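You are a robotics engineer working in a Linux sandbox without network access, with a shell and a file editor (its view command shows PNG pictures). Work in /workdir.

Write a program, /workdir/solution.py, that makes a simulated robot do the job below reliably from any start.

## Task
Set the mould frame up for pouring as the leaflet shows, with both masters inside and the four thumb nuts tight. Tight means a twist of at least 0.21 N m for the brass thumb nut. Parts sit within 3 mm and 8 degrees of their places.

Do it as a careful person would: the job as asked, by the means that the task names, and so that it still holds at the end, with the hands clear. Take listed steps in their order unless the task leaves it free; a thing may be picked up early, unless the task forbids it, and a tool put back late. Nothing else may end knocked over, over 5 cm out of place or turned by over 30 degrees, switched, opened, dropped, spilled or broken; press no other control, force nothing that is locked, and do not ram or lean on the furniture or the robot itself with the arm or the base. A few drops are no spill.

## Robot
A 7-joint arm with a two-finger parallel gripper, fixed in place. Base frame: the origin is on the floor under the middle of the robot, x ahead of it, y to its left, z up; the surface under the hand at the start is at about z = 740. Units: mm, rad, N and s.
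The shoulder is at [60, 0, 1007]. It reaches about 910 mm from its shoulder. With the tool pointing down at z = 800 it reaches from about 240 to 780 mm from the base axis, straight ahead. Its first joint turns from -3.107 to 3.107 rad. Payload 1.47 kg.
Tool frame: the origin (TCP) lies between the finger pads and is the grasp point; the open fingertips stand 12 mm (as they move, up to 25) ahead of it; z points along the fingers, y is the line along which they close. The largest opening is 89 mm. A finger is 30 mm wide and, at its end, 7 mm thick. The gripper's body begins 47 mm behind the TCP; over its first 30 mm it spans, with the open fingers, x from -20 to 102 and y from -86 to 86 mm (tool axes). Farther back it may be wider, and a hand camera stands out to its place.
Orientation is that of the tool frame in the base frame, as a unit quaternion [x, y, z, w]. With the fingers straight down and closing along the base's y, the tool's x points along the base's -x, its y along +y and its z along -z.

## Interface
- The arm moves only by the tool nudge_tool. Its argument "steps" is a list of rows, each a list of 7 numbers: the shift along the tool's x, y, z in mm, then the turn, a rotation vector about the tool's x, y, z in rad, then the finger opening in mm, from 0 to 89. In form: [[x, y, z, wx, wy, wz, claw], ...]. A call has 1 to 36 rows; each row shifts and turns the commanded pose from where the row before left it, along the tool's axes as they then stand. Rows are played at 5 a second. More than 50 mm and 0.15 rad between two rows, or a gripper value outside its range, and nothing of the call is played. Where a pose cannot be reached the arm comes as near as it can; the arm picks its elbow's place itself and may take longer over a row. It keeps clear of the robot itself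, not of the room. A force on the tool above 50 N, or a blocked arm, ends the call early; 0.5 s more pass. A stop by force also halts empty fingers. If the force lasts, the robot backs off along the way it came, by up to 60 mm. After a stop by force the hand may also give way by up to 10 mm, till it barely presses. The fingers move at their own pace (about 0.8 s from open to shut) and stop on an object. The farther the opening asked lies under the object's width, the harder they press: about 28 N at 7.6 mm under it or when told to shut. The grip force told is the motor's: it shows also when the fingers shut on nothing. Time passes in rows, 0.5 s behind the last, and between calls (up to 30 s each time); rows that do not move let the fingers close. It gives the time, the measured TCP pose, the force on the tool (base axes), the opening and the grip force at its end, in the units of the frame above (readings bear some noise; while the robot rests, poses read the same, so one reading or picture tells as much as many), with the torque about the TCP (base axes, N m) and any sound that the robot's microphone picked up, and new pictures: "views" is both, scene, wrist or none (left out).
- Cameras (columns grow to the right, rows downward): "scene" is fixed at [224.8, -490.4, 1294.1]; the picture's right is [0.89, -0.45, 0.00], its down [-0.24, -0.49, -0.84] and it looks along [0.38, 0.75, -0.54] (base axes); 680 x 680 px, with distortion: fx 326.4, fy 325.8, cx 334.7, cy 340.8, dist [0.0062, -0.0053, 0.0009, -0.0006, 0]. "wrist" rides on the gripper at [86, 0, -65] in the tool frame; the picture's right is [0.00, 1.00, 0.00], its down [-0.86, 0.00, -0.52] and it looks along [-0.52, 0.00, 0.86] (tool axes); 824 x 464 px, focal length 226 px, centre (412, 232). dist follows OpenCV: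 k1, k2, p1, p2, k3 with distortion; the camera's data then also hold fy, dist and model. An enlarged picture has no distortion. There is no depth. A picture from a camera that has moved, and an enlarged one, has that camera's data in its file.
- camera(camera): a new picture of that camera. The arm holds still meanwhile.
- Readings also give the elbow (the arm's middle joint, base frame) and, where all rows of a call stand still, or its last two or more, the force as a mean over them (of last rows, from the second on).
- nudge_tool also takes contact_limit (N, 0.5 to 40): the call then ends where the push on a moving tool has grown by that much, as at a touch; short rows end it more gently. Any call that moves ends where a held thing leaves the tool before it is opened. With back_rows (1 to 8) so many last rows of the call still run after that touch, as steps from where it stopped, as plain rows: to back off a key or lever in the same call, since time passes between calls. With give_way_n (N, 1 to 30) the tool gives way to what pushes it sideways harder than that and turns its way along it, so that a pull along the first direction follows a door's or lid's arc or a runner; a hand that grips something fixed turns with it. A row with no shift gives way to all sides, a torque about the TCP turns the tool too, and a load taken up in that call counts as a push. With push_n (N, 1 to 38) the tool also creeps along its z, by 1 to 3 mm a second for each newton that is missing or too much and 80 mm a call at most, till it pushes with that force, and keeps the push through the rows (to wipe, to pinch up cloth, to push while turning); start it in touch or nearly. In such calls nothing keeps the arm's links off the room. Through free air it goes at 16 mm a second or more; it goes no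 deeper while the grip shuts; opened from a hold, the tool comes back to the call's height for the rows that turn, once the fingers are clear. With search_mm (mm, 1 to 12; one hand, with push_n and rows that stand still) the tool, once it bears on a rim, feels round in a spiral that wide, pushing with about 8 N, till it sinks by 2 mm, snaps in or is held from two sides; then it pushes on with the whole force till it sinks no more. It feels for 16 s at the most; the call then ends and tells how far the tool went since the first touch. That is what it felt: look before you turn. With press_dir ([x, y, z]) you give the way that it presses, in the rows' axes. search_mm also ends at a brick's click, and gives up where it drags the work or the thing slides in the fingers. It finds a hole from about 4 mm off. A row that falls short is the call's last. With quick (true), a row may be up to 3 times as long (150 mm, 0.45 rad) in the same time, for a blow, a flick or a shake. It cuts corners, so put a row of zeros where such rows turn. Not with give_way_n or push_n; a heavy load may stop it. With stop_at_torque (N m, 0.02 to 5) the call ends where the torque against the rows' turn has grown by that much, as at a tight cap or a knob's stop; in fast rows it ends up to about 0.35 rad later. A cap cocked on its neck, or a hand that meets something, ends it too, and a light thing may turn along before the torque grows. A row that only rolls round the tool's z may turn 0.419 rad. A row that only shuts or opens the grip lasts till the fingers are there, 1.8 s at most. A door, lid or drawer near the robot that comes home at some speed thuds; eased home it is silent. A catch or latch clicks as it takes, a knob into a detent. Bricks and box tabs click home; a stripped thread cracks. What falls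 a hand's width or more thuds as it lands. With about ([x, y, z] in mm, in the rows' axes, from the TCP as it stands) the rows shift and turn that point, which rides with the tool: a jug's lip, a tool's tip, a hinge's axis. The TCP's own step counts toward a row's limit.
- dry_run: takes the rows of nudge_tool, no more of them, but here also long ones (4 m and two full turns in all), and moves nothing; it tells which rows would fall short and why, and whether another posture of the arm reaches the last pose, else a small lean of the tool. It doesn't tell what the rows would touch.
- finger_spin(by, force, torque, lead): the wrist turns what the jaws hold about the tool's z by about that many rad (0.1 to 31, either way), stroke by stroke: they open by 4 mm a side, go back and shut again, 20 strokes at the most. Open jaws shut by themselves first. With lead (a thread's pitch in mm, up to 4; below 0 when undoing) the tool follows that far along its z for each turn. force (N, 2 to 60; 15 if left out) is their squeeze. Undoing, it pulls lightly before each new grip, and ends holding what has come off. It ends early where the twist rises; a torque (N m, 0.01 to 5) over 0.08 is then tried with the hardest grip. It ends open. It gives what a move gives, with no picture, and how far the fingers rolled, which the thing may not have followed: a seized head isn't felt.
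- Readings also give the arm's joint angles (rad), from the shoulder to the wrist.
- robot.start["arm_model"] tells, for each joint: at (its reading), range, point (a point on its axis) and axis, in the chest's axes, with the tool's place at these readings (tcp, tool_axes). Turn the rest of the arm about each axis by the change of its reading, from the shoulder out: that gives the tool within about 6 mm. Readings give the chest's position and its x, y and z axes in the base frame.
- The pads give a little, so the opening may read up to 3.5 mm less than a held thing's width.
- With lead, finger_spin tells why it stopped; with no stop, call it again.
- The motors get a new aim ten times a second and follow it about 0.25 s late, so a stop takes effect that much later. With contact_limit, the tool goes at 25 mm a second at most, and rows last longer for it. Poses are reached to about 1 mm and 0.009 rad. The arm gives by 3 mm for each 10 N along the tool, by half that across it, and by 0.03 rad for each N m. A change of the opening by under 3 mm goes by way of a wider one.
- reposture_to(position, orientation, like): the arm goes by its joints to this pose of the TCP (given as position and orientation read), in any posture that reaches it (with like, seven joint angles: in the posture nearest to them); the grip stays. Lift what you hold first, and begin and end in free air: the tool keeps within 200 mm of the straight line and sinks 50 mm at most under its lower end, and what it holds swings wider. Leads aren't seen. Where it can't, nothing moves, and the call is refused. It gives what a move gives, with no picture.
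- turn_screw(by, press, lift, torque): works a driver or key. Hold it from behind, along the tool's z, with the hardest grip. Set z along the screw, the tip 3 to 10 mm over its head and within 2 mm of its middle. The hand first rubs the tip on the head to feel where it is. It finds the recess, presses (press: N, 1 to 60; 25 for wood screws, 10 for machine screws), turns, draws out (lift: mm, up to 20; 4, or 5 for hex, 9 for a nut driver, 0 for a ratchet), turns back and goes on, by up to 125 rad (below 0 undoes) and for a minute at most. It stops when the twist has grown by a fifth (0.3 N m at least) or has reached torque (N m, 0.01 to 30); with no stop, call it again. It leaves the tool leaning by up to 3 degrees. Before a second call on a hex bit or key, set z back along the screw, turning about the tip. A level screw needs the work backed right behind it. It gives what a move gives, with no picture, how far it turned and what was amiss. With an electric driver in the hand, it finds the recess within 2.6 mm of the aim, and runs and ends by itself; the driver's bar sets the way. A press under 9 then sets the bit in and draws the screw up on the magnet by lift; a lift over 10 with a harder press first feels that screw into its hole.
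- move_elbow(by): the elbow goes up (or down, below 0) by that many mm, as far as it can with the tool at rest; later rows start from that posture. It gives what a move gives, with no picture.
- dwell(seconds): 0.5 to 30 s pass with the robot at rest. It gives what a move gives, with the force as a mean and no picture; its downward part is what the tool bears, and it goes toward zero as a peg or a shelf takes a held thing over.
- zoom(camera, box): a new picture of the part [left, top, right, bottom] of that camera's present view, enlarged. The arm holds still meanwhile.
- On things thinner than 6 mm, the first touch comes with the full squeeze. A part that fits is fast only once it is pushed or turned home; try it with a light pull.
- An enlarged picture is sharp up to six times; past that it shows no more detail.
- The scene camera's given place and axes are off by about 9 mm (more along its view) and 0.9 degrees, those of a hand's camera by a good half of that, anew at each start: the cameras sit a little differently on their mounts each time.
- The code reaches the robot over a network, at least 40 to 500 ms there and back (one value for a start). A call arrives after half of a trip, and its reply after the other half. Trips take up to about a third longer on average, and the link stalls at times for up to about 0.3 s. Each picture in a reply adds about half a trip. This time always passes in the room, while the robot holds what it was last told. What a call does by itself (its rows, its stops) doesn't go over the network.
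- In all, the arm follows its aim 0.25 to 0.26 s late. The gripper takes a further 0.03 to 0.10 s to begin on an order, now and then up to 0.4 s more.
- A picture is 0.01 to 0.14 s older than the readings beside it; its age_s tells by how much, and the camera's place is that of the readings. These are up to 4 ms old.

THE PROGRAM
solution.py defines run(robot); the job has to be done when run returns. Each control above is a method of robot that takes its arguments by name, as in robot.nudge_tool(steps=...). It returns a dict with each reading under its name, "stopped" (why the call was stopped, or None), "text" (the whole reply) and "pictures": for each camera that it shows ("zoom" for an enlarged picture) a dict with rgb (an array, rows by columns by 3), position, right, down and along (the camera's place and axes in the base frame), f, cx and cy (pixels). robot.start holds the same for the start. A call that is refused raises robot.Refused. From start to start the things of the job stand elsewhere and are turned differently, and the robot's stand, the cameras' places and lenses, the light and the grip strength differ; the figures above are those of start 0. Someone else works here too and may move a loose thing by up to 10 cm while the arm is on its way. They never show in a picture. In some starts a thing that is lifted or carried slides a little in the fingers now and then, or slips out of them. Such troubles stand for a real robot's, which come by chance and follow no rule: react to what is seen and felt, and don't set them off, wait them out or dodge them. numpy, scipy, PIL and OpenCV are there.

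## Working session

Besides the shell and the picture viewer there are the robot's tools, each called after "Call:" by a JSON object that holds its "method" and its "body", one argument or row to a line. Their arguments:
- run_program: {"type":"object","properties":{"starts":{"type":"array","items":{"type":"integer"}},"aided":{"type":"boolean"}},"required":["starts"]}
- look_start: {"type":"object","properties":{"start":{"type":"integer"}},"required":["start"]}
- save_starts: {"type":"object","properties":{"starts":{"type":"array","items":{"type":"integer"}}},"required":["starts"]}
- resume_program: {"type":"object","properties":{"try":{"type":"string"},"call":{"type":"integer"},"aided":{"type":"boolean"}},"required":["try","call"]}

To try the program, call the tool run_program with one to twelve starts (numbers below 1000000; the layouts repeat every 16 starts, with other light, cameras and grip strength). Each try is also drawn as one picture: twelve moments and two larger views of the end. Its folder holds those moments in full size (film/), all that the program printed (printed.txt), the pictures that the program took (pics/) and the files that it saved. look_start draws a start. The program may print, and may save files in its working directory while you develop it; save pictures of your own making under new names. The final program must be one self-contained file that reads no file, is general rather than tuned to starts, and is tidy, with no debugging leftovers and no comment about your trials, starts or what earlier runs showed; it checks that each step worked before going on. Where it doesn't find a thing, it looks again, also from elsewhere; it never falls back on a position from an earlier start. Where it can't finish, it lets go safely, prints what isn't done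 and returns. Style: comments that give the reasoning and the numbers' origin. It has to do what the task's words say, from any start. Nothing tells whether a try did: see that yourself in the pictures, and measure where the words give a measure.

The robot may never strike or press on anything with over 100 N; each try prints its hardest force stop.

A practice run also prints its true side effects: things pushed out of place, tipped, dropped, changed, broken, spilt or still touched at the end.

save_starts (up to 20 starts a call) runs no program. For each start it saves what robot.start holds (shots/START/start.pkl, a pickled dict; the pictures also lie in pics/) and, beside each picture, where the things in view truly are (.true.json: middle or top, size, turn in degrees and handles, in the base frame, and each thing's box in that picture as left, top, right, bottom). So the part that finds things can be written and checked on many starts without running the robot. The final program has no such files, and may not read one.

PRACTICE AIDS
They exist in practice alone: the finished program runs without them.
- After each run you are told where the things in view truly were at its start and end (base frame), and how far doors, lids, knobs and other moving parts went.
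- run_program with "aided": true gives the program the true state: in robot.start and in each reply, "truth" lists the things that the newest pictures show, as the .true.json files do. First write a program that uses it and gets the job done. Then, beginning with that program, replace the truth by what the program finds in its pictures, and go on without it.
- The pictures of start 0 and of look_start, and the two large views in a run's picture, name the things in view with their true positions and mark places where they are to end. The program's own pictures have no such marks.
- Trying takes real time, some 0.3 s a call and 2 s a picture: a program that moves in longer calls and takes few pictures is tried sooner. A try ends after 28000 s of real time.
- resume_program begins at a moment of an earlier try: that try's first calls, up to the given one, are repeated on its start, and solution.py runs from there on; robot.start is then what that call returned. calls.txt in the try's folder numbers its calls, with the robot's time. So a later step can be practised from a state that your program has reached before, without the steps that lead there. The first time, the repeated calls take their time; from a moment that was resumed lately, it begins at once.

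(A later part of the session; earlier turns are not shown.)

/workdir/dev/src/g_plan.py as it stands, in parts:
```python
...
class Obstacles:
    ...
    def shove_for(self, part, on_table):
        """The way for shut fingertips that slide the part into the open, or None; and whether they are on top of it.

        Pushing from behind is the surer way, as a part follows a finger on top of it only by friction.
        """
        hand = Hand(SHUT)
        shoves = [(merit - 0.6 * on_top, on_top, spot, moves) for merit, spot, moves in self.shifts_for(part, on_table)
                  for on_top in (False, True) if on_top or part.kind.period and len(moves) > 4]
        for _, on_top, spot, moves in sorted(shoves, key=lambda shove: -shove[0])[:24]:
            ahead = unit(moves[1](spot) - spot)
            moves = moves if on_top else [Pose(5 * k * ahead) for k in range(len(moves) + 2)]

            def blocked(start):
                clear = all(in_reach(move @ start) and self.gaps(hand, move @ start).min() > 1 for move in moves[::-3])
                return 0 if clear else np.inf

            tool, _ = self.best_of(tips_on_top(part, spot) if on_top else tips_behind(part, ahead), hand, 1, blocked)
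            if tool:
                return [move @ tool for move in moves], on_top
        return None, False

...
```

```bash
cd /workdir && cat dev/src/i_work.py
```

```text
# ---------------------------------------------------------------------------------------------------------------------
# Picking up and fitting
# ---------------------------------------------------------------------------------------------------------------------

PITCH = 1.0  # the rods are M6
THREAD = 6.0  # how high over the plate a nut rests on the start of the thread
TIGHT = 0.3  # N m; the task asks for 0.21, and the wrist's reading has 0.02 of noise


class Seat:
    """A part's place in the mould frame. depth is how far the part sinks from its first possible touch till home."""

    def __init__(self, kind, spot, height, depth, yaw=0.0):
        self.kind, self.pose, self.depth = kind, upright((*spot, height), yaw), depth
        self.part = None  # what has been put there
        self.tool = None  # the tool's pose, in the mould frame, that brings it home
        self.felt_home = False
        self.rolled = 0.0  # how far a nut has been spun
        self.done = False


def leaflet_steps():
    """The seats in the order of the leaflet's steps 2 to 9; the nuts go crosswise, to draw the plate down evenly."""
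    return [*[Seat(KEY, hole, SEAT, 8) for hole in KEY_HOLES],
            Seat(ACORN, (24, 0), SEAT, 8), Seat(TOADSTOOL, (-22, 0), SEAT, 8),
            *[Seat(POST, rod, SEAT, ROD_TOP - SEAT) for rod in RODS],
            *[Seat(SHORT_WALL, (x, 0), SEAT, 60, np.pi / 2) for x in (-65, 65)],
            *[Seat(LONG_WALL, (0, y), SEAT, 60) for y in (-50, 50)],
            Seat(PLATE, (0, 0), PLATE_SEAT, ROD_TOP - PLATE_SEAT),
            *[Seat(NUT, RODS[i], PLATE_TOP, ROD_TOP - PLATE_TOP) for i in (0, 3, 1, 2)],
            Seat(FUNNEL, (0, 0), PLATE_TOP - 19, 19)]


def squared(hold, kind):
    """A part's pose in the tool frame once the flat pads have centred it and pressed it square."""
    by_its_ends = abs(hold.R[1, 2]) > 0.7
    axis = unit(hold.R[:, 2] * (Y if by_its_ends else 1 - Y))
    pose = hold.turned(np.cross(hold.R[:, 2], axis), hold(kind.solid.middle if by_its_ends else Z * kind.waist))
    if kind.period and not by_its_ends:
        pose = pose @ Pose(R=turn(Z * wrap(heading(pose.R[1]), np.pi / 2)))
    return pose.shifted(-Y * pose(kind.solid.middle))


class Fitter:
    """Does the job, seat by seat."""

    def __init__(self, robot):
        self.arm = Arm(robot)
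        self.bench = Bench(self.arm)
        self.seats = leaflet_steps()

    def approach(self, part):
        """Brings the open hand just above the part for a last look; returns the grip on it as it is seen there."""
        arm, bench, kind = self.arm, self.bench, part.kind
        for examined in range(6):
            if kind in WALLS and part.stray:  # it may have to be stood in the rack, where the camera can't see then
                bench.check_rack()
            grip, was = bench.grip_for(part), part.middle
            if grip:
                part.pose = bench.last = grip.pose
                bench.come_over(grip.tool, grip.opening)
                height = min(Hand(grip.opening).raised(grip.tool, part.top + 8).p[2], arm.tool.p[2])
                arm.move(withdrawn(grip.tool, height - grip.tool.p[2]), 25)
                fit = bench.refit(part, (2, 2, 0, 0, 0, 0.04 * bool(kind.period or part.pose.lean > 0.5)))
                DBG(kind.name, part.middle.round(), 'seen', (fit.pose.p - part.pose.p).round(1), round(fit.quality, 2), round(fit.seen, 2), 'w', grip.width, grip.opening, 'tilt', round(180 - (grip.pose.inv() @ grip.tool).lean / DEG), round(180 - grip.tool.lean / DEG), 'gap', bench.obstacles(part).gaps(Hand(grip.opening), grip.tool)[1:].min().round(1))
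                if fit.quality > kind.sure:
                    return grip._replace(pose=fit.pose, tool=fit.pose @ grip.pose.inv() @ grip.tool)
                if examined and (fit.quality > 0.1 or fit.seen < 0.3):  # four views have only just agreed on it
                    return grip
            else:
                self.make_room(part)
            found = (bench.examine(kind, part.middle, part)
                     or norm(part.middle - was) > 30 and bench.examine(kind, was, part))
            if not found:
                bench.loose.remove(part)
                raise Trouble(f"the {kind.name} is not where it was")
            part.pose, part.stray = found[0].pose, True
        raise Trouble(f"the hand can't get at the {kind.name}")

    def make_room(self, part):
        """Slides a part that the fingers can't get round into the open; failing that, sets its neighbour aside."""
        arm, bench = self.arm, self.bench
        edge = min(bench.inland(part.middle), 0) - 5
        way, on_top = bench.obstacles(part).shove_for(part, lambda spot: bench.inland(spot) > edge)
        if way:
            bench.come_over(way[0], SHUT)
            if not arm.move(way[0].shifted(6 * on_top * Z), 5, contact_limit=4):
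                if on_top:
                    arm.move(way[0].shifted(-2 * Z), 1.2, contact_limit=2)
                    slowly = way[:1] * 5 + way_between(way[0], way[-1], 2)
                    arm.press([tool.shifted(arm.tool.p - way[0].p) for tool in slowly], 3)
                else:
                    arm.play(way, contact_limit=3)
                DBG('   DRAGS', part.kind.name, on_top, (way[-1].p - way[0].p).round(), round(wrap(way[-1].yaw - way[0].yaw) / DEG), (arm.tool.p - way[0].p).round(1), round(180 - way[0].lean / DEG), bool(arm.reply['stopped']))
                reached = min(way, key=lambda tool: norm((tool.p - arm.tool.p)[:2]))
                part.pose = bench.last = reached @ way[0].inv() @ part.pose
            return
        gaps = {other: other.distances(part.skin).min() for other in bench.loose
                if other.kind in SMALL_PARTS and other is not part}
        neighbour = next((other for other in sorted(gaps, key=gaps.get) if gaps[other] < 45 and bench.grip_for(other)),
                         None)
        if not neighbour:
            raise Trouble(f"the hand can't get at the {part.kind.name}")
        DBG('   MAKES ROOM', neighbour.kind.name)
        self.pick(neighbour)
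        self.set_down(clear_of=part)

    def pick(self, part):
        """Takes the part and lifts it a little."""
        arm, bench, kind = self.arm, self.bench, part.kind
        grip = self.approach(part)
        bench.loose.remove(part)  # from here on it is either in the hand or has to be looked for anew
        bench.failed_grips.append(grip.tool)  # till it has worked
        if arm.move(grip.tool, 5, contact_limit=4) and norm(arm.tool.p - grip.tool.p) > 2.5:
            raise Trouble(f"the hand touched something on its way down to the {kind.name}")
        arm.settle(grip.tool, 0.6, 0.7, 0.01, 2)
        arm.grip(grip.width - 9)
        DBG('   width', arm.width, arm.force.round(1), (arm.tool.p - grip.tool.p).round(1), arm.reply['grasp_force'], arm.angles.round(1))
        if abs(arm.width - grip.width) > 3:
            arm.grip(grip.opening)
            raise Trouble(f"the fingers did not close on the {kind.name}")
        part.pose, part.width = squared(arm.tool.inv() @ grip.pose, kind), grip.width
        bench.load = part
        # No part weighs over 3 N; a first stop may only mean that the fingertips had been pressing on the table.
        if all(arm.move(grip.tool.shifted(20 * Z), 5, contact_limit=6) and bench.holds() for _ in range(2)):
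            arm.move(grip.tool, 3, contact_limit=8)
            self.let_go()
            raise Trouble(f"the {kind.name} is caught on something")
        bench.check_hold()
        bench.failed_grips.pop()

    def check_load(self):
        """Looks how the part sits in the fingers: as it was taken, or slid down."""
        load, arm = self.bench.load, self.arm
        held = Thing(load.kind, arm.tool @ load.pose)
        view = self.bench.eye.look(np.r_[held.surroundings, held.surroundings - 8 * Z])
        self.bench.check_hold()
        guess, axes = view.hand @ load.pose, turn(Z * (heading(view.hand.R[:, 1]) - np.pi / 2))
        pivot, roll = view.hand(Z * 17), 0.003 * bool(load.kind.period)
        firm = Fit(load.kind, [view], guess, (0.5, 0.3, 0.2, 0.003, 0.005, roll), axes, pivot)
        slid = Fit(load.kind, [view], guess.shifted(-3 * Z), (0.7, 0.3, 4, 0.003, 0.02, roll), axes, pivot)
        # One picture tells the height only to about 1.4 mm, so a slide has to fit clearly better.
        fit = slid if slid.quality - firm.quality > (0.06 if abs(slid.pose.p[2] - guess.p[2]) > 1.4 else 0.15) else firm
        DBG('   hold', *[(axes.T @ (f.pose.p - guess.p)).round(2) for f in (firm, slid)], (turn_vector(slid.pose.R @ guess.R.T) @ axes * 1e3).round()[1], round(firm.quality, 2), round(slid.quality, 2), 'SLID' * (fit is slid))
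        load.pose = view.hand.inv() @ fit.pose

    def let_go(self):
        """Opens the fingers just enough to clear the part, as there is little room in the mould."""
        part, self.bench.load = self.bench.load, None
        part.pose = self.bench.last = self.arm.tool @ part.pose
        self.arm.grip(part.width + 6)
        return part

    def set_down(self, clear_of=None):
        """Sets the part in the fingers down on a free spot, as nearly upright as its grip allows; returns it."""
        arm, bench, load = self.arm, self.bench, self.bench.load
        pose, stand = bench.rest_for_load(clear_of)
        bench.travel(Hand(arm.width, load).raised(pose @ load.pose.inv()))
        self.check_load()
        goal = Hand(arm.width).raised(pose @ load.pose.inv(), TABLE)
        depth = RACK.height - RACK_FLOOR if stand and stand.kind is RACK else 0
        self.touch_down(goal, depth)
        if depth:
            self.find_hole(goal, depth)
            self.push_home(goal)
        DBG('   set down', round(pose.lean / DEG), arm.tool(load.middle).round(1), (arm.tool.p - goal.p).round(1), round(180 - goal.lean / DEG), bool(arm.reply['stopped']), arm.angles.round(1))
        bench.check_hold()
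        pose = pose.shifted(self.short_of(goal) * (1, 1, 0))
        self.let_go()
        bench.loose.append(Thing(load.kind, pose, stray=True))
        return bench.loose[-1]

    def fetch(self, kind):
        """Gets a part of this kind into a straight grip; only the funnel has room to go in from a slanting one."""
        bench = self.bench
        if bench.load and bench.load.kind is not kind:
            self.set_down()
        if not bench.load:
            parts = [thing for thing in bench.loose if thing.kind is kind]
            if not parts:
                raise Trouble(f"no {kind.name} is to be seen")
            # One that has dropped may be in the way; of the rest, the near ones make room for the far.
            self.pick(min(parts, key=lambda part: (not part.stray, norm(part.middle - SHOULDER))))
        for _ in range(6):
            slant, aside = np.pi - bench.load.pose.lean, abs(bench.load.middle[0])
            if slant < 1.1 if kind is FUNNEL else slant < 0.1 and aside < 15:
                return
            self.pick(self.set_down())
        raise Trouble(f"the {kind.name} can't be stood upright")

    def place(self, seat):
        """Brings the part in the fingers into its seat; a nut is left on the start of its thread."""
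        arm, bench, load, kind = self.arm, self.bench, self.bench.load, seat.kind
        tools = [bench.base.pose @ seat.pose @ upright(Z * 3, yaw) @ load.pose.inv() for yaw in kind.turns()]
        if kind is NUT:  # the strokes that spin it need the wrist far from its stops
            tools = [tool for tool in tools if 0.5 < roll_and_swing(tool)[0] < 1.4]
        tool, _ = bench.obstacles().best_of([(tool, 0) for tool in tools], Hand(kind.width + 6))
        if tool is None:
            raise Trouble(f"the hand has no room to fit the {kind.name}")
        spot = bench.base.pose.inv() @ tool.shifted(-Z * 3) @ load.pose
        bench.travel(Hand(arm.width, load).raised(tool))
        view = bench.check_base()
        self.check_load()
        goal = bench.base.pose @ spot @ load.pose.inv()
        if kind is NUT:  # the mould is followed by its plate by now, which has 1 mm of play on the rods
            fit = Fit(ROD_TIP, [view], bench.base.pose @ spot, (0.8, 0.8, 0, 0, 0, 0))
            DBG('   rod', (fit.pose.p - bench.base.pose(spot.p)).round(2), round(fit.quality, 2), round(fit.seen, 2))
            goal = goal.shifted((fit.pose.p - bench.base.pose(spot.p)) * (fit.quality > 0.6))
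        self.touch_down(goal, seat.depth)
        if kind is NUT:
            self.start_nut(goal)
            seat.felt_home, seat.rolled, bench.load = False, 0.0, None
        else:  # one that slipped out just now may well have dropped into place
            self.find_hole(goal, seat.depth)
            seat.felt_home = self.push_home(goal)
            self.let_go()
        seat.part, seat.tool, load.pose = load, bench.base.pose.inv() @ goal, bench.base.pose @ spot
        bench.fitted.append(load)

    def foot(self, goal):
        """The point, in the tool frame, on which the part in the fingers stands when the tool is at this goal."""
        load, up = self.bench.load, goal.R[2]
        return load.middle + up * ((load.skin - load.middle) @ up).min()

    def short_of(self, goal):
        """Where the foot of the part in the fingers is, from where the goal puts it."""
        return self.arm.tool(self.foot(goal)) - goal(self.foot(goal))

    def sidestep(self, goal, k):
        """Slides the part, under a light push, to the k-th point of a spiral that covers the ground evenly.

        The base is loose and slides at 3 to 5 N, so the robot's own search, which pushes with 8 N, would drag it.
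        """
        tool = self.arm.tool
        shift = (level(2.4 * k) * 0.33 * np.sqrt(k) - self.short_of(goal)) * (1, 1, 0)
        self.arm.press([tool.shifted(shift * s) for s in (0.35, 0.7, 1)], 2.5)

    def ease(self):
        """Pushes lightly and gives way sideways, so that a chamfer can lead the part in."""
        self.arm.press([self.arm.tool] * 8, 4, give_way_n=1)

    def touch_down(self, goal, rim):
        """Lowers the part till it lands on the rim of its place, rim mm over the goal, or has just passed that."""
        arm = self.arm
        arm.move(goal.shifted(Z * (rim + 15)), 20)
        if self.bench.holds() and not arm.move(goal.shifted(Z * (rim + 3)), 3, contact_limit=4):
            arm.settle(goal.shifted(Z * (rim + 3)), 0.5, 1, 0.007, 3, point=self.foot(goal))
            arm.move(arm.tool.shifted(-7 * Z), 1.2, contact_limit=3)
        DBG('   first', self.short_of(goal).round(1))

    def find_hole(self, goal, rim):
        """Feels round on the rim till the part sinks in; 30 steps reach 1.8 mm out, twice what the aim is ever off."""
        for k in range(30):
            if self.short_of(goal)[2] < rim - 1.7 or not self.bench.holds():
                DBG('   touch', k, self.short_of(goal).round(1))
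                return
            self.sidestep(goal, k)
        DBG('   touch', self.short_of(goal).round(1))
        raise Trouble(f"the {self.bench.load.kind.name} finds no way into its place")

    def push_home(self, goal):
        """Pushes the part down, working it loose where it catches; tells if it got all the way.

        One that has slid in the fingers is home sooner, so a no still has to be checked.
        """
        arm = self.arm
        for k in range(9):
            if not self.bench.holds():
                break
            if k > 1 and k % 2:
                self.sidestep(goal, k - 3)
            elif k > 1:
                self.ease()
            height = self.short_of(goal)[2]
            arm.move(arm.tool.shifted(-Z * (height - 0.2)), 4 if height > 12 else 1.5, contact_limit=8)
            DBG('   down', self.short_of(goal).round(1), arm.force.round(), bool(arm.reply['stopped']))
            if self.short_of(goal)[2] < 1 + 0.1 * k:
                return self.bench.holds()
        return False

    def start_nut(self, goal):
        """Works the nut over the rod's chamfered tip; from there it slides down to the start of the thread."""
        for k in range(0, 40, 3):
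            self.bench.check_hold()
            self.ease()
            DBG('   eased', self.short_of(goal).round(1), self.arm.force.round(1))
            if self.short_of(goal)[2] < THREAD + 3.5:  # on the chamfer it stands 4.4 mm and more above the thread
                self.ease()
                DBG('   eased', self.short_of(goal).round(1), self.arm.force.round(1), round((np.pi - self.arm.tool.lean) * 1e3))
                self.bench.check_hold()
                if self.short_of(goal)[2] < THREAD - 2.5:  # it has gone down beside the rod
                    break
                return
            self.sidestep(goal, k)
        raise Trouble("the thumb nut has not gone on its rod")

    def adopt_nut(self, seat):
        """Takes a nut that has dropped right onto the start of its thread as placed; it may not come off again."""
        bench, place = self.bench, self.bench.base.pose @ seat.pose
        for nut in [thing for thing in bench.loose if thing.kind is NUT and thing.pose.lean < 0.2]:
            if (abs(nut.pose.p - place(Z * THREAD)) < 3.5).all():
                tool = Pose(place(Z * (NUT.tips + tip_reach(NUT.width))), tool_axes(bearing(place.p) + 0.9))
                seat.part, seat.tool, nut.pose = nut, bench.base.pose.inv() @ tool, place
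                seat.felt_home, seat.rolled = False, 0.0
                bench.loose.remove(nut)
                bench.fitted.append(nut)

    def tighten(self, seat):
        """Spins the nut down its thread till the twist is reached. That takes three calls; more mean that it slips."""
        arm, bench = self.arm, self.bench
        if norm(arm.tool.p - bench.base.pose(seat.tool.p)) > 15:
            bench.travel(Hand(NUT.width + 12).raised(bench.base.pose @ seat.tool), NUT.width + 12)
            bench.check_base()
            arm.move((bench.base.pose @ seat.tool).shifted(Z * self.thread_left(seat)), 4, contact_limit=4)
        for torque in (TIGHT,) * 4 + (TIGHT - 0.05,) * 2:
            why = arm.call("finger_spin", by=31, lead=PITCH, torque=torque)
            arm.claw = arm.width
            seat.rolled += arm.reply["fingers rolled"]
            DBG('   spun', round(seat.rolled, 1), arm.reply['strokes'], (arm.tool.p - bench.base.pose(seat.tool.p)).round(1), np.round(arm.reply['joint angles'], 1), why)
            if why and "torque asked" in why:
                seat.felt_home = self.thread_left(seat) < 1
                return
            height = bench.base.pose(seat.tool.p)[2] + self.thread_left(seat)
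            arm.move(Pose(np.r_[arm.tool.p[:2], height], tool_axes(arm.tool.yaw)))
            arm.unwind(-1, -0.7)
            arm.lift_elbow()
        raise Trouble("the thumb nut does not come tight")

    @staticmethod
    def thread_left(seat):
        return max(0, THREAD - PITCH * seat.rolled / (2 * np.pi))

    def feel_top(self, part):
        """Presses lightly on a fitted part with the fingertips; tells how much higher it stands than it should."""
        arm, kind, hand = self.arm, part.kind, Hand(part.kind.straddle)
        top = part.pose(Z * (kind.height + tip_reach(kind.straddle)))
        tool, _ = self.bench.obstacles(part).best_of(
            [(Pose(top, tool_axes(part.pose.yaw + kind.across + yaw)), 0) for yaw in kind.turns()], hand)
        if tool is None:
            raise Trouble(f"the hand has no room to feel the {kind.name}")
        self.bench.travel(hand.raised(tool, CRUISE + 20), kind.straddle)
        if not arm.move(tool.shifted(Z * 6), 4, contact_limit=4):
            arm.move(tool.shifted(-Z * 5), 1.2, contact_limit=4)
        DBG('   felt top', (arm.tool.p - top).round(1), arm.force.round(1), bool(arm.reply['stopped']))
        return arm.tool.p[2] - top[2]

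    def check_seated(self, seat):
        """Looks, and in doubt feels, whether the part is all the way down; if not, it is taken out again."""
        bench, part, kind = self.bench, seat.part, seat.kind
        view = bench.check_base(bench.look_down_on(bench.base.pose(Z * 50), 190, 85))
        cant = 0.02 * (kind is PLATE)
        fit = bench.refit(part, (0.6, 0.6, 3 if seat.felt_home else 6, cant, cant, 0.02 * bool(kind.period)), view)
        seen, high = fit.quality > kind.good, (fit.pose(kind.solid.corners) - part.pose(kind.solid.corners))[:, 2].max()
        DBG('   sits', (fit.pose.p - part.pose.p).round(2), round(high, 1), round(fit.quality, 2), round(fit.seen, 2))
        # The picture tells the height of the plate's corners to 0.5 mm, but that of a small part only to 2 mm.
        if kind is PLATE:
            home = seen and high < 1.3
        elif seen and seat.felt_home and high < 3.5:
            home = True
        else:
            high = self.feel_top(part) if seen or seat.felt_home else -np.inf
            home = abs(high) < 2
        if home:
            return
        if kind is not NUT:  # a nut that is tight too high up can't be pulled off
            seat.part = None
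            bench.fitted.remove(part)
            if seen and high > 0:
                part.pose = upright(fit.pose.p, fit.pose.yaw) if kind is PLATE else part.pose.shifted(Z * high)
                part.stray = True
                bench.loose.append(part)
                self.pick(part)
        raise Trouble(f"the {kind.name} does not sit in its place")

    def check_contents(self):
        """Looks whether a falling part has knocked a key or a master out of its hole, and if so puts that back."""
        bench = self.bench
        view = bench.check_base(bench.look_down_on(bench.base.pose(Z * 50), 190, 85))
        for seat in [seat for seat in self.seats if seat.kind in (KEY, ACORN, TOADSTOOL)]:
            fit = bench.refit(seat.part, (0.6, 0.6, 0, 0, 0, 0), view)
            DBG('   contents', seat.kind.name, (fit.pose.p - seat.part.pose.p).round(1), round(fit.quality, 2), round(fit.seen, 2))
            if fit.seen > 0.5 and fit.quality < seat.kind.good:
                bench.fitted.remove(seat.part)
                bench.last, seat.part, seat.done = seat.part.pose, None, False
                self.fill(seat)

    def recover(self, afresh):
        """After a trouble: a part that is still held gets another try, unless afresh; else all is looked for anew."""
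        if afresh and self.bench.holds():
            self.set_down()
        if not self.bench.holds():
            if self.bench.load:
                self.let_go()
            self.bench.survey()
            DUMP(self)

    def fill(self, seat, attempts=7):
        for attempt in range(attempts):
            try:
                if attempt or not self.bench.loose:
                    self.recover(afresh=attempt % 3 == 0)
                if seat.kind is NUT and not seat.part:
                    self.adopt_nut(seat)
                if not seat.part:
                    self.fetch(seat.kind)
                    self.place(seat)
                if seat.kind is NUT and not seat.felt_home:
                    self.tighten(seat)
                self.check_seated(seat)
                seat.done = True
                DUMP(self)
                return
            except Trouble:
                DBG('TROUBLE', _sys.exc_info()[1], '|', (self.arm.reply['stopped'] or '')[:40], self.arm.width)
                if attempt == attempts - 1:
                    raise

    def work(self):
        if not any(self.bench.study_base(self.bench.find_base()) for _ in range(3)):
            raise Trouble("the camera could not be calibrated on the mould frame")
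        for seat in self.seats:
            if seat.kind is PLATE:
                self.check_contents()
            self.fill(seat)

    def stand_clear(self):
        """Puts down what is still held, and lifts the hand well away from the mould."""
        bench = self.bench
        if bench.holds():
            self.set_down()
        if bench.leaflet:
            bench.load = None
            bench.rise()
            bench.park()


def run(robot):
    fitter = Fitter(robot)
    for phase in (fitter.work, fitter.stand_clear):
        try:
            phase()
        except Trouble as trouble:
            print(f"Stopped: {trouble}.")
    left = [seat.kind.name for seat in fitter.seats if not seat.done]
    print("Not fitted: " + ", ".join(left) + "." if left else "The mould frame is set up for pouring.")
```

```bash
cd /workdir && cat dev/src/d_view.py dev/src/e_fit.py | head -280; cat dev/rec.py dev/sh.sh
```

```text
# ---------------------------------------------------------------------------------------------------------------------
# The wrist camera
# ---------------------------------------------------------------------------------------------------------------------

# The camera in the tool frame as the robot's data give it. Its true seat is found anew at each start.
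NOMINAL_MOUNT = Pose([86.26, 0, -64.6], turn(-Y * np.arctan2(0.5169, 0.856)) @ turn(Z * np.pi / 2))


class View:
    """One wrist picture, with the tool's pose and the fingers' opening at that moment."""

    def __init__(self, eye, picture, tool, opening):
        self.eye, self.tool, self.opening = eye, tool, opening
        self.rgb = picture["rgb"]
        self.f = picture["f"]
        self.centre = np.array([picture["cx"], picture["cy"]]) - 0.5  # cx and cy count from the first pixel's corner
        self.size = np.array(self.rgb.shape[1::-1])
        axes = np.column_stack([picture["right"], picture["down"], picture["along"]])
        self.told = Pose(picture["position"], Rotation.from_matrix(axes).as_matrix()) @ NOMINAL_MOUNT.inv()
        self.axes = turn(turn_vector(tool.R @ self.told.R.T) / 2) @ self.told.R

    @property
    def hand(self):
        """The tool's pose as the mean of the arm's reading and the camera's data, whose noises are independent."""
        return Pose((self.told.p - self.eye.offset + self.tool.p) / 2, self.axes)

    @property
    def camera(self):
        return self.hand @ self.eye.mount

    def project(self, points, camera=None):
        seen = (camera or self.camera).inv()(points)
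        return seen[..., :2] / np.maximum(seen[..., 2:], 1.0) * self.f + self.centre

    def rays(self, pixels):
        flat = (np.asarray(pixels, float) - self.centre) / self.f
        return unit(np.concatenate([flat, np.ones_like(flat[..., :1])], -1) @ self.camera.R.T)

    def shows(self, points, border=3):
        """Which points are in the picture and not behind the gripper."""
        pixels = self.project(points)
        shown = ((pixels > border) & (pixels < self.size - 1 - border)).all(-1)
        in_tool = self.hand.inv()(points[shown])
        shown[shown] = ~gripper_solid(round(self.opening)).hides(self.eye.mount.p, in_tool, 0.6)
        return shown

    @property
    def open_part(self):
        """A mask of the pixels that the gripper leaves free."""
        mask = np.ones(self.rgb.shape[:2], np.uint8)
        for piece in gripper_solid(round(self.opening)).pieces:
            cv2.fillConvexPoly(mask, cv2.convexHull(self.project(piece, self.eye.mount).astype(np.int32)), 0)
        return cv2.erode(mask, np.ones((5, 5)))

    def colours(self, pixels, blur=0.7):
        """The picture's colours at these pixels (an array of rows by columns by 2), freed of the colour cast."""
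        image = cv2.GaussianBlur(self.rgb.astype(np.float32), (0, 0), blur)
        pixels = pixels.astype(np.float32)
        sampled = cv2.remap(image, pixels[..., 0], pixels[..., 1], cv2.INTER_LINEAR, borderMode=cv2.BORDER_REPLICATE)
        return sampled * self.eye.gains.astype(np.float32)


class Eye:
    """Takes wrist pictures and holds what is learnt about the camera."""

    def __init__(self, arm):
        self.arm = arm
        self.mount = NOMINAL_MOUNT
        self.gains = np.ones(3)
        self.offset = np.zeros(3)  # the camera's data and the arm's readings differ by a constant of about 1 mm
        self.offsets = []
        self.wide = self.view(arm.robot.start["pictures"]["wrist"])

    def view(self, picture):
        view = View(self, picture, self.arm.tool, self.arm.width)
        self.offsets.append(view.told.p - view.tool.p)
        self.offset = np.median(self.offsets, axis=0)
        return view

    def look(self, at=None):
        """A wide picture, or the largest enlargement that holds all the points given."""
        self.arm.rest()
        if at is None:
            return self.view(self.arm.robot.camera(camera="wrist")["pictures"]["wrist"])
        size = self.wide.size
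        pixels = np.clip(self.wide.project(at, self.arm.tool @ self.mount), 0, size)
        low, high = pixels.min(0), pixels.max(0)
        span = size * np.clip(((high - low) / size).max(), 1 / 6, 0.95)  # past six times there is no more detail
        corner = np.clip((low + high - span) / 2, 0, size - span)
        reply = self.arm.robot.zoom(camera="wrist", box=[float(v) for v in (*corner, *(corner + span))])
        return self.view(reply["pictures"]["zoom"])

    def aimed(self, target, yaw, tilt, distance, off_axis=0.0):
        """The tool's pose from which the target is this far away and off_axis (rad) above the picture's middle."""
        R = tool_axes(yaw, tilt)
        return Pose(target - R @ self.mount(distance * np.array([0, -np.sin(off_axis), np.cos(off_axis)])), R)


# ---------------------------------------------------------------------------------------------------------------------
# Fitting a thing's outline to pictures
# ---------------------------------------------------------------------------------------------------------------------

def silhouette(solid, view, pose, count=140):
    """Points on the solid's outline in this view (in the solid's frame) and the outward normals in the picture."""
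    flat = [view.project(pose(piece)) for piece in solid.pieces]
    loops = [cv2.convexHull(pixels.astype(np.float32), returnPoints=False)[:, 0] for pixels in flat]
    sides = [np.roll(pixels[loop], -1, 0) - pixels[loop] for pixels, loop in zip(flat, loops)]
    outward = [unit(side[:, ::-1] * (1, -1)) for side in sides]
    spacing = max(2.0, 2 * np.ptp(np.concatenate(flat), axis=0).sum() / count)
    points, normals = [], []
    for i, (piece, loop) in enumerate(zip(solid.pieces, loops)):
        run_up = np.r_[0, np.cumsum(norm(sides[i]))]
        place = np.interp(np.arange(spacing / 2, run_up[-1], spacing), run_up, np.arange(len(run_up)))
        k, share = place.astype(int), place[:, None] % 1
        found = piece[loop[k]] * (1 - share) + piece[np.roll(loop, -1)[k]] * share
        beside = view.project(pose(found)) + 1.5 * outward[i][k]
        free = np.ones(len(k), bool)
        for j in range(len(loops)):
            if j != i:
                free &= ((beside[:, None] - flat[j][loops[j]]) * outward[j]).sum(2).max(1) > 0
        points.append(found[free])
        normals.append(outward[i][k][free])
    return np.concatenate(points), np.concatenate(normals)


def face_edges(rim, view, pose):
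    """The edges of a top face: points, outward normals in the picture, and whether a side wall shows beyond each."""
    points, outward, depth = rim
    pixels = view.project(pose(points))
    normals = unit(view.project(pose(points + 0.1 * np.cross(Z, outward))) - pixels)[:, ::-1] * (1, -1)
    normals *= np.sign(((view.project(pose(points + 0.1 * outward)) - pixels) * normals).sum(1))[:, None]
    wall = ((view.project(pose(points - Z * depth)) - pixels) * normals).sum(1)
    clear = (wall < 0.5) | (wall > 3)  # a thinner strip of wall would blur two edges into one
    return points[clear], normals[clear], wall[clear] > 3


class Trace:
    """How much the picture looks like the thing's edge, along lines across each point of its expected outline."""

    def __init__(self, kind, view, pose, reach, hiders=()):
        # At a grazing angle a top face mirrors the room and loses its colour.
        grazing = kind.likeness and unit(view.camera.p - pose.p) @ pose.R[:, 2] < 0.55
        if kind.rim is not None and not grazing:
            points, normals, walled = face_edges(kind.rim, view, pose)
        else:
            points, normals = silhouette(kind.solid, view, pose, kind.samples)
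            walled = np.zeros(len(points), bool)
        self.view, self.expected = view, len(points)
        camera = view.camera
        shown = view.shows(pose(points))
        for solid, place in hiders:
            back = place.inv()
            shown[shown] = ~solid.hides(back(camera.p), (back @ pose)(points[shown]), 0.3)
        self.points, self.normals, walled = points[shown], normals[shown], walled[shown]
        self.pixels = view.project(pose(self.points))
        self.scale = view.f / max(camera.inv()(pose(kind.solid.middle))[2], 40.0)  # pixels for each mm
        self.half = int(2 * np.clip(reach * self.scale, 4, 200))  # the lines are sampled at half pixels
        self.strength = np.zeros((0, 2 * self.half + 1))
        if len(self.points):
            steps = np.arange(-self.half - 6, self.half + 7) / 2
            colours = view.colours(self.pixels[:, None] + self.normals[:, None] * steps[:, None])
            inner, outer = colours[:, 4:-8], colours[:, 8:-4]
            change = np.where(walled[:, None], (inner - outer).mean(2), norm(inner - outer) / 1.5)
            change = np.maximum(change, 0) / ((inner + outer).mean(2) / 2 + 20)
            self.change, self.strength = change, change / (change + 0.06)
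            if kind.likeness:
                like = kind.likeness(colours)
                self.strength *= like[:, :-12] * np.where(walled[:, None], 1, 1 - kind.distinct * like[:, 12:])

    def offsets(self, pose, camera=None):
        return ((self.view.project(pose(self.points), camera) - self.pixels) * self.normals).sum(1)

    def snap(self, pose, window):
        """Picks, on each line, the best edge within window mm of where this pose puts it."""
        steps = np.arange(-self.half, self.half + 1) / 2
        self.edge, self.weight = np.zeros(len(self.points)), np.zeros(len(self.points))
        if len(self.points):
            away = (steps - self.offsets(pose)[:, None]) / max(window * self.scale, 2.0)
            c = self.change
            peaks = (c[:, 1:-1] >= c[:, :-2]) & (c[:, 1:-1] > c[:, 2:])
            score = (self.strength * np.sqrt(c) * np.maximum(1 - away ** 2 / 2, 0))[:, 1:-1] * peaks
            row, k = np.arange(len(c)), score.argmax(1) + 1
            before, at, after = c[row, k - 1], c[row, k], c[row, k + 1]
            self.edge = steps[k] + 0.25 * (after - before) / np.maximum(2 * at - before - after, 1e-6)
            self.weight = np.clip((self.strength[row, k] - 0.25) / 0.3, 0, 1) * (score.max(1) > 0)

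    def misses(self, pose, camera=None):
        """How far the picked edges are from the pose's outline, in units of what a good fit leaves."""
        return (self.offsets(pose, camera) - self.edge) / np.hypot(0.6, 0.12 * self.scale)


def search_lines(traces, slopes):
    """The change of pose, in units of its spread, that puts most of the outline on edges: a shrinking random search."""
    generator = np.random.default_rng(0)
    free = slopes[0].shape[1]
    tries = np.r_[np.zeros((1, free)), generator.uniform(-2.2, 2.2, (1499, free))]
    for size in (0.5, 0.25, 0.12, 0.06, 0.03):
        score = -0.004 * (tries ** 2).sum(1) * sum(len(slope) for slope in slopes)
        for trace, slope in zip(traces, slopes):
            if len(slope):
                width = 2 * int(np.median(norm(slope)) * size * 0.7) + 3
                soft = cv2.blur(cv2.dilate(trace.strength.astype(np.float32), np.ones((1, width))), (width, 1))
                k = np.clip((tries @ slope.T * 2 + trace.half + 0.5).astype(int), 0, 2 * trace.half)
                score += soft[np.arange(len(slope)), k].sum(1)
        best = tries[np.argsort(-score)[:20]]
        tries = np.r_[best, np.repeat(best, 30, 0) + generator.normal(0, size / 2, (600, free))]
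    return best[0]


class Fit:
    """A thing's pose from its outline in one or more views.

    spread is how far the guess may be off along and about the given axes (0: not at all), turning about pivot.
    quality is the share of the visible outline that lies on edges, seen the share of the outline that is visible.
    """

    def __init__(self, kind, views, guess, spread, axes=np.eye(3), pivot=None, hiders=(), shifts=None):
        spread = np.array(spread, float)
        basis = np.diag(spread)[spread > 0]
        pivot = guess(kind.solid.middle) if pivot is None else pivot

        def posed(change):
            move = change @ basis
            return guess.turned(axes @ move[3:], pivot).shifted((axes if shifts is None else shifts) @ move[:3])

        change, steps = np.zeros(len(basis)), 0.01 * np.eye(len(basis))
        reach = 2.5 * (spread[:3].max() + spread[3:].max() * norm(guess(kind.solid.corners) - pivot).max())
        traces = [Trace(kind, view, guess, reach, hiders) for view in views]
        if len(basis):
            change = search_lines(traces, [np.array([t.offsets(posed(s)) * 100 for s in steps]).T for t in traces])
        for window in (0.5 + 0.05 * reach, 0.5, 0.35):
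            traces = [Trace(kind, view, posed(change), 1.5 * window, hiders) for view in views]
            for trace in traces:
                trace.snap(posed(change), window)
            weight = np.concatenate([trace.weight for trace in traces])
            misses = np.array([np.concatenate([trace.misses(posed(change + s)) for trace in traces])
                               for s in [0, *steps]])
            slope, step = (misses[1:] - misses[0]).T * 100, np.zeros(len(basis))
            for _ in range(8):
                # Neighbouring points share their errors, so that five of them count as one.
                trust = 0.2 * weight / (1 + (misses[0] + slope @ step) ** 2)
                step = -np.linalg.solve(slope.T * trust @ slope + np.eye(len(basis)), slope.T * trust @ misses[0] + change)
            change = change + step
        self.kind, self.pose, self.traces, self.camera = kind, posed(change), traces, views[0].camera
        self.seen = len(weight) / max(sum(trace.expected for trace in traces), 1)
        self.quality = float(((abs(misses[0] + slope @ step) < 2) & (weight > 0.3)).sum() / max(len(weight), 12))


def top_view(view, centre, half, step=1.0):
    """The picture laid on the level plane through centre, as rows of y and columns of x, and where it shows it."""
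    ticks = np.arange(-half, half + step / 2, step)
    points = centre + ticks[None, :, None] * X + ticks[:, None, None] * Y
    pixels = view.project(points)
    shown = cv2.remap(view.open_part, *pixels.astype(np.float32).transpose(2, 0, 1), cv2.INTER_NEAREST) > 0
    shrink = step * view.f / norm(view.camera.p - centre)
    return view.colours(pixels, max(0.5, 0.4 * shrink)), shown


def best_match(image, step, pattern, half, yaws):
    """Where and how turned the pattern (a function of points) best matches a top view: score, shift and yaw."""
    ticks = np.arange(-int(half / step), int(half / step) + 1) * step
    points = ticks[None, :, None] * X + ticks[:, None, None] * Y
    found = []
    for yaw in yaws:
        scores = cv2.matchTemplate(image.astype(np.float32), pattern(points @ turn(Z * yaw)).astype(np.float32),
                                   cv2.TM_CCOEFF_NORMED)
        row, column = np.unravel_index(scores.argmax(), scores.shape)
        middle = (len(scores) - 1) / 2
        found.append((scores.max(), np.array([column - middle, row - middle, 0]) * step, yaw))
    return max(found, key=lambda match: match[0])



# ---- development recorder (not part of the final program) ----
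import pickle as _pk, traceback as _tb, sys as _sys
class _Rec:
    def __init__(s, robot):
        s._r = robot; s.start = robot.start; s.Refused = robot.Refused
        s._f = open('log.pkl', 'wb'); s._n = 0
        if 'scene' not in (s.start.get('pictures') or {}):
            s.start = dict(robot.dwell(seconds=0.5)); s.start['pictures'] = robot.camera(camera='wrist')['pictures']; s._n = 2
        s._put('start', {}, s.start)
    def _put(s, name, kw, r):
        q = dict(r)
        q['pictures'] = {k: {**{a: b for a, b in v.items() if a != 'rgb'}, 'jpg': cv2.imencode('.jpg', v['rgb'][:, :, ::-1], [cv2.IMWRITE_JPEG_QUALITY, 96, cv2.IMWRITE_JPEG_SAMPLING_FACTOR, cv2.IMWRITE_JPEG_SAMPLING_FACTOR_444])[1]} for k, v in (r.get('pictures') or {}).items()}
        _pk.dump((name, kw, q), s._f); s._f.flush()
    def __getattr__(s, name):
        def call(**kw):
            r = getattr(s._r, name)(**kw); s._n += 1; s._put(name, kw, r); return r
        return call
_R = []
def DBG(*a, **k): print(f'{_R[0]._n:4d}' if _R else '', *a, **k)
def DUMP(w):
    b = w.bench; e = b.eye; done = [i for i, s in enumerate(w.seats) if s.done]
    _pk.dump((e.mount.p,e.mount.R,b.base.pose.p,b.base.pose.yaw,b.leaflet.pose.p,b.leaflet.pose.yaw,e.gains,[(t.kind.name,t.pose.p,t.pose.R) for t in b.loose],[(t.kind.name,t.pose.p,t.pose.R) for t in b.fitted],e.offset,done),open(f'state{_R[0]._n}.pkl' if done else 'cal.pkl','wb'))
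    DBG('state', len(done), 't', w.arm.reply['t'])
def EXAMINED(b, kind, views, spot, half, things):
    names = {id(v): n for n, v in globals().items() if isinstance(v, Kind)}
    _pk.dump(dict(kind=names[id(kind)], calls=[v.call for v in views], spot=spot, half=half, last=b.last and (b.last.p, b.last.R), things=[(names[id(t.kind)], t.pose.p, t.pose.R) for t in things]), open(f'exam{_R[0]._n}.pkl', 'wb'))
_look = Eye.look
def _look2(s, *a, **k):
    v = _look(s, *a, **k); v.call = _R[0]._n; return v
Eye.look = _look2
_fit = Fit.__init__; _ff = []
def _fit2(s, kind, views, guess, spread, axes=np.eye(3), pivot=None, hiders=(), shifts=None):
    import sys
    _fit(s, kind, views, guess, spread, axes, pivot, hiders, shifts)
    names = {id(v): n for n, v in globals().items() if isinstance(v, Kind)}; names.update({id(v.solid): n for n, v in globals().items() if isinstance(v, Kind)})
    if not _ff: _ff.append(open('fits.pkl', 'wb'))
    _pk.dump(dict(by=sys._getframe(1).f_code.co_name, kind=names.get(id(kind)), calls=[getattr(v, 'call', 0) for v in views], guess=(guess.p, guess.R), spread=spread, axes=axes, pivot=pivot,
                  hiders=[(names.get(id(h)), p.p, p.R) for h, p in hiders], shifts=shifts, pose=(s.pose.p, s.pose.R), quality=s.quality, seen=s.seen), _ff[0]); _ff[0].flush()
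Fit.__init__ = _fit2
_run = run
def run(robot):
    import sys
    np.set_printoptions(suppress=True, linewidth=200)
    out = sys.stdout; sys.stdout = open('out.txt', 'w', buffering=1)
    try: _R.append(_Rec(robot)); _run(_R[0])
    except Exception: _tb.print_exc(file=sys.stdout); print(_tb.format_exc()[-150:], file=out)
    finally: sys.stdout = out; print(*[l for l in open('out.txt') if l.startswith(('Stopped', 'The mould'))], sum('TROUBLE' in l for l in open('out.txt')), 'troubles')
#!/bin/bash
# sh.sh run [start] : short trace
for d in $(printf "/workdir/runs/%03d_start" $1)${2:-*}; do echo "== ${d##*start}"; grep -E "DROPPED|GAVE UP|TROUBLE|examined|DRAGS|ROOM|set down|Error|${3:-XXXX}" $d/out.txt | grep -v 'harness' | sed 's/  */ /g; s/in mould frame/mf/; s/\[[^]]* 740\.\] //' | cut -c1-${W:-110}; done
```

```bash
cd /workdir && sed -i 's/merit - 0.6 \* on_top/merit - 0.22 * on_top/' dev/src/g_plan.py && sed -i 's/No part weighs over 3 N;/No part weighs over 3.5 N;/' dev/src/i_work.py && dev/build.sh && cp -r dev/src dev/src_r37
```

```text
2326 solution.py
```

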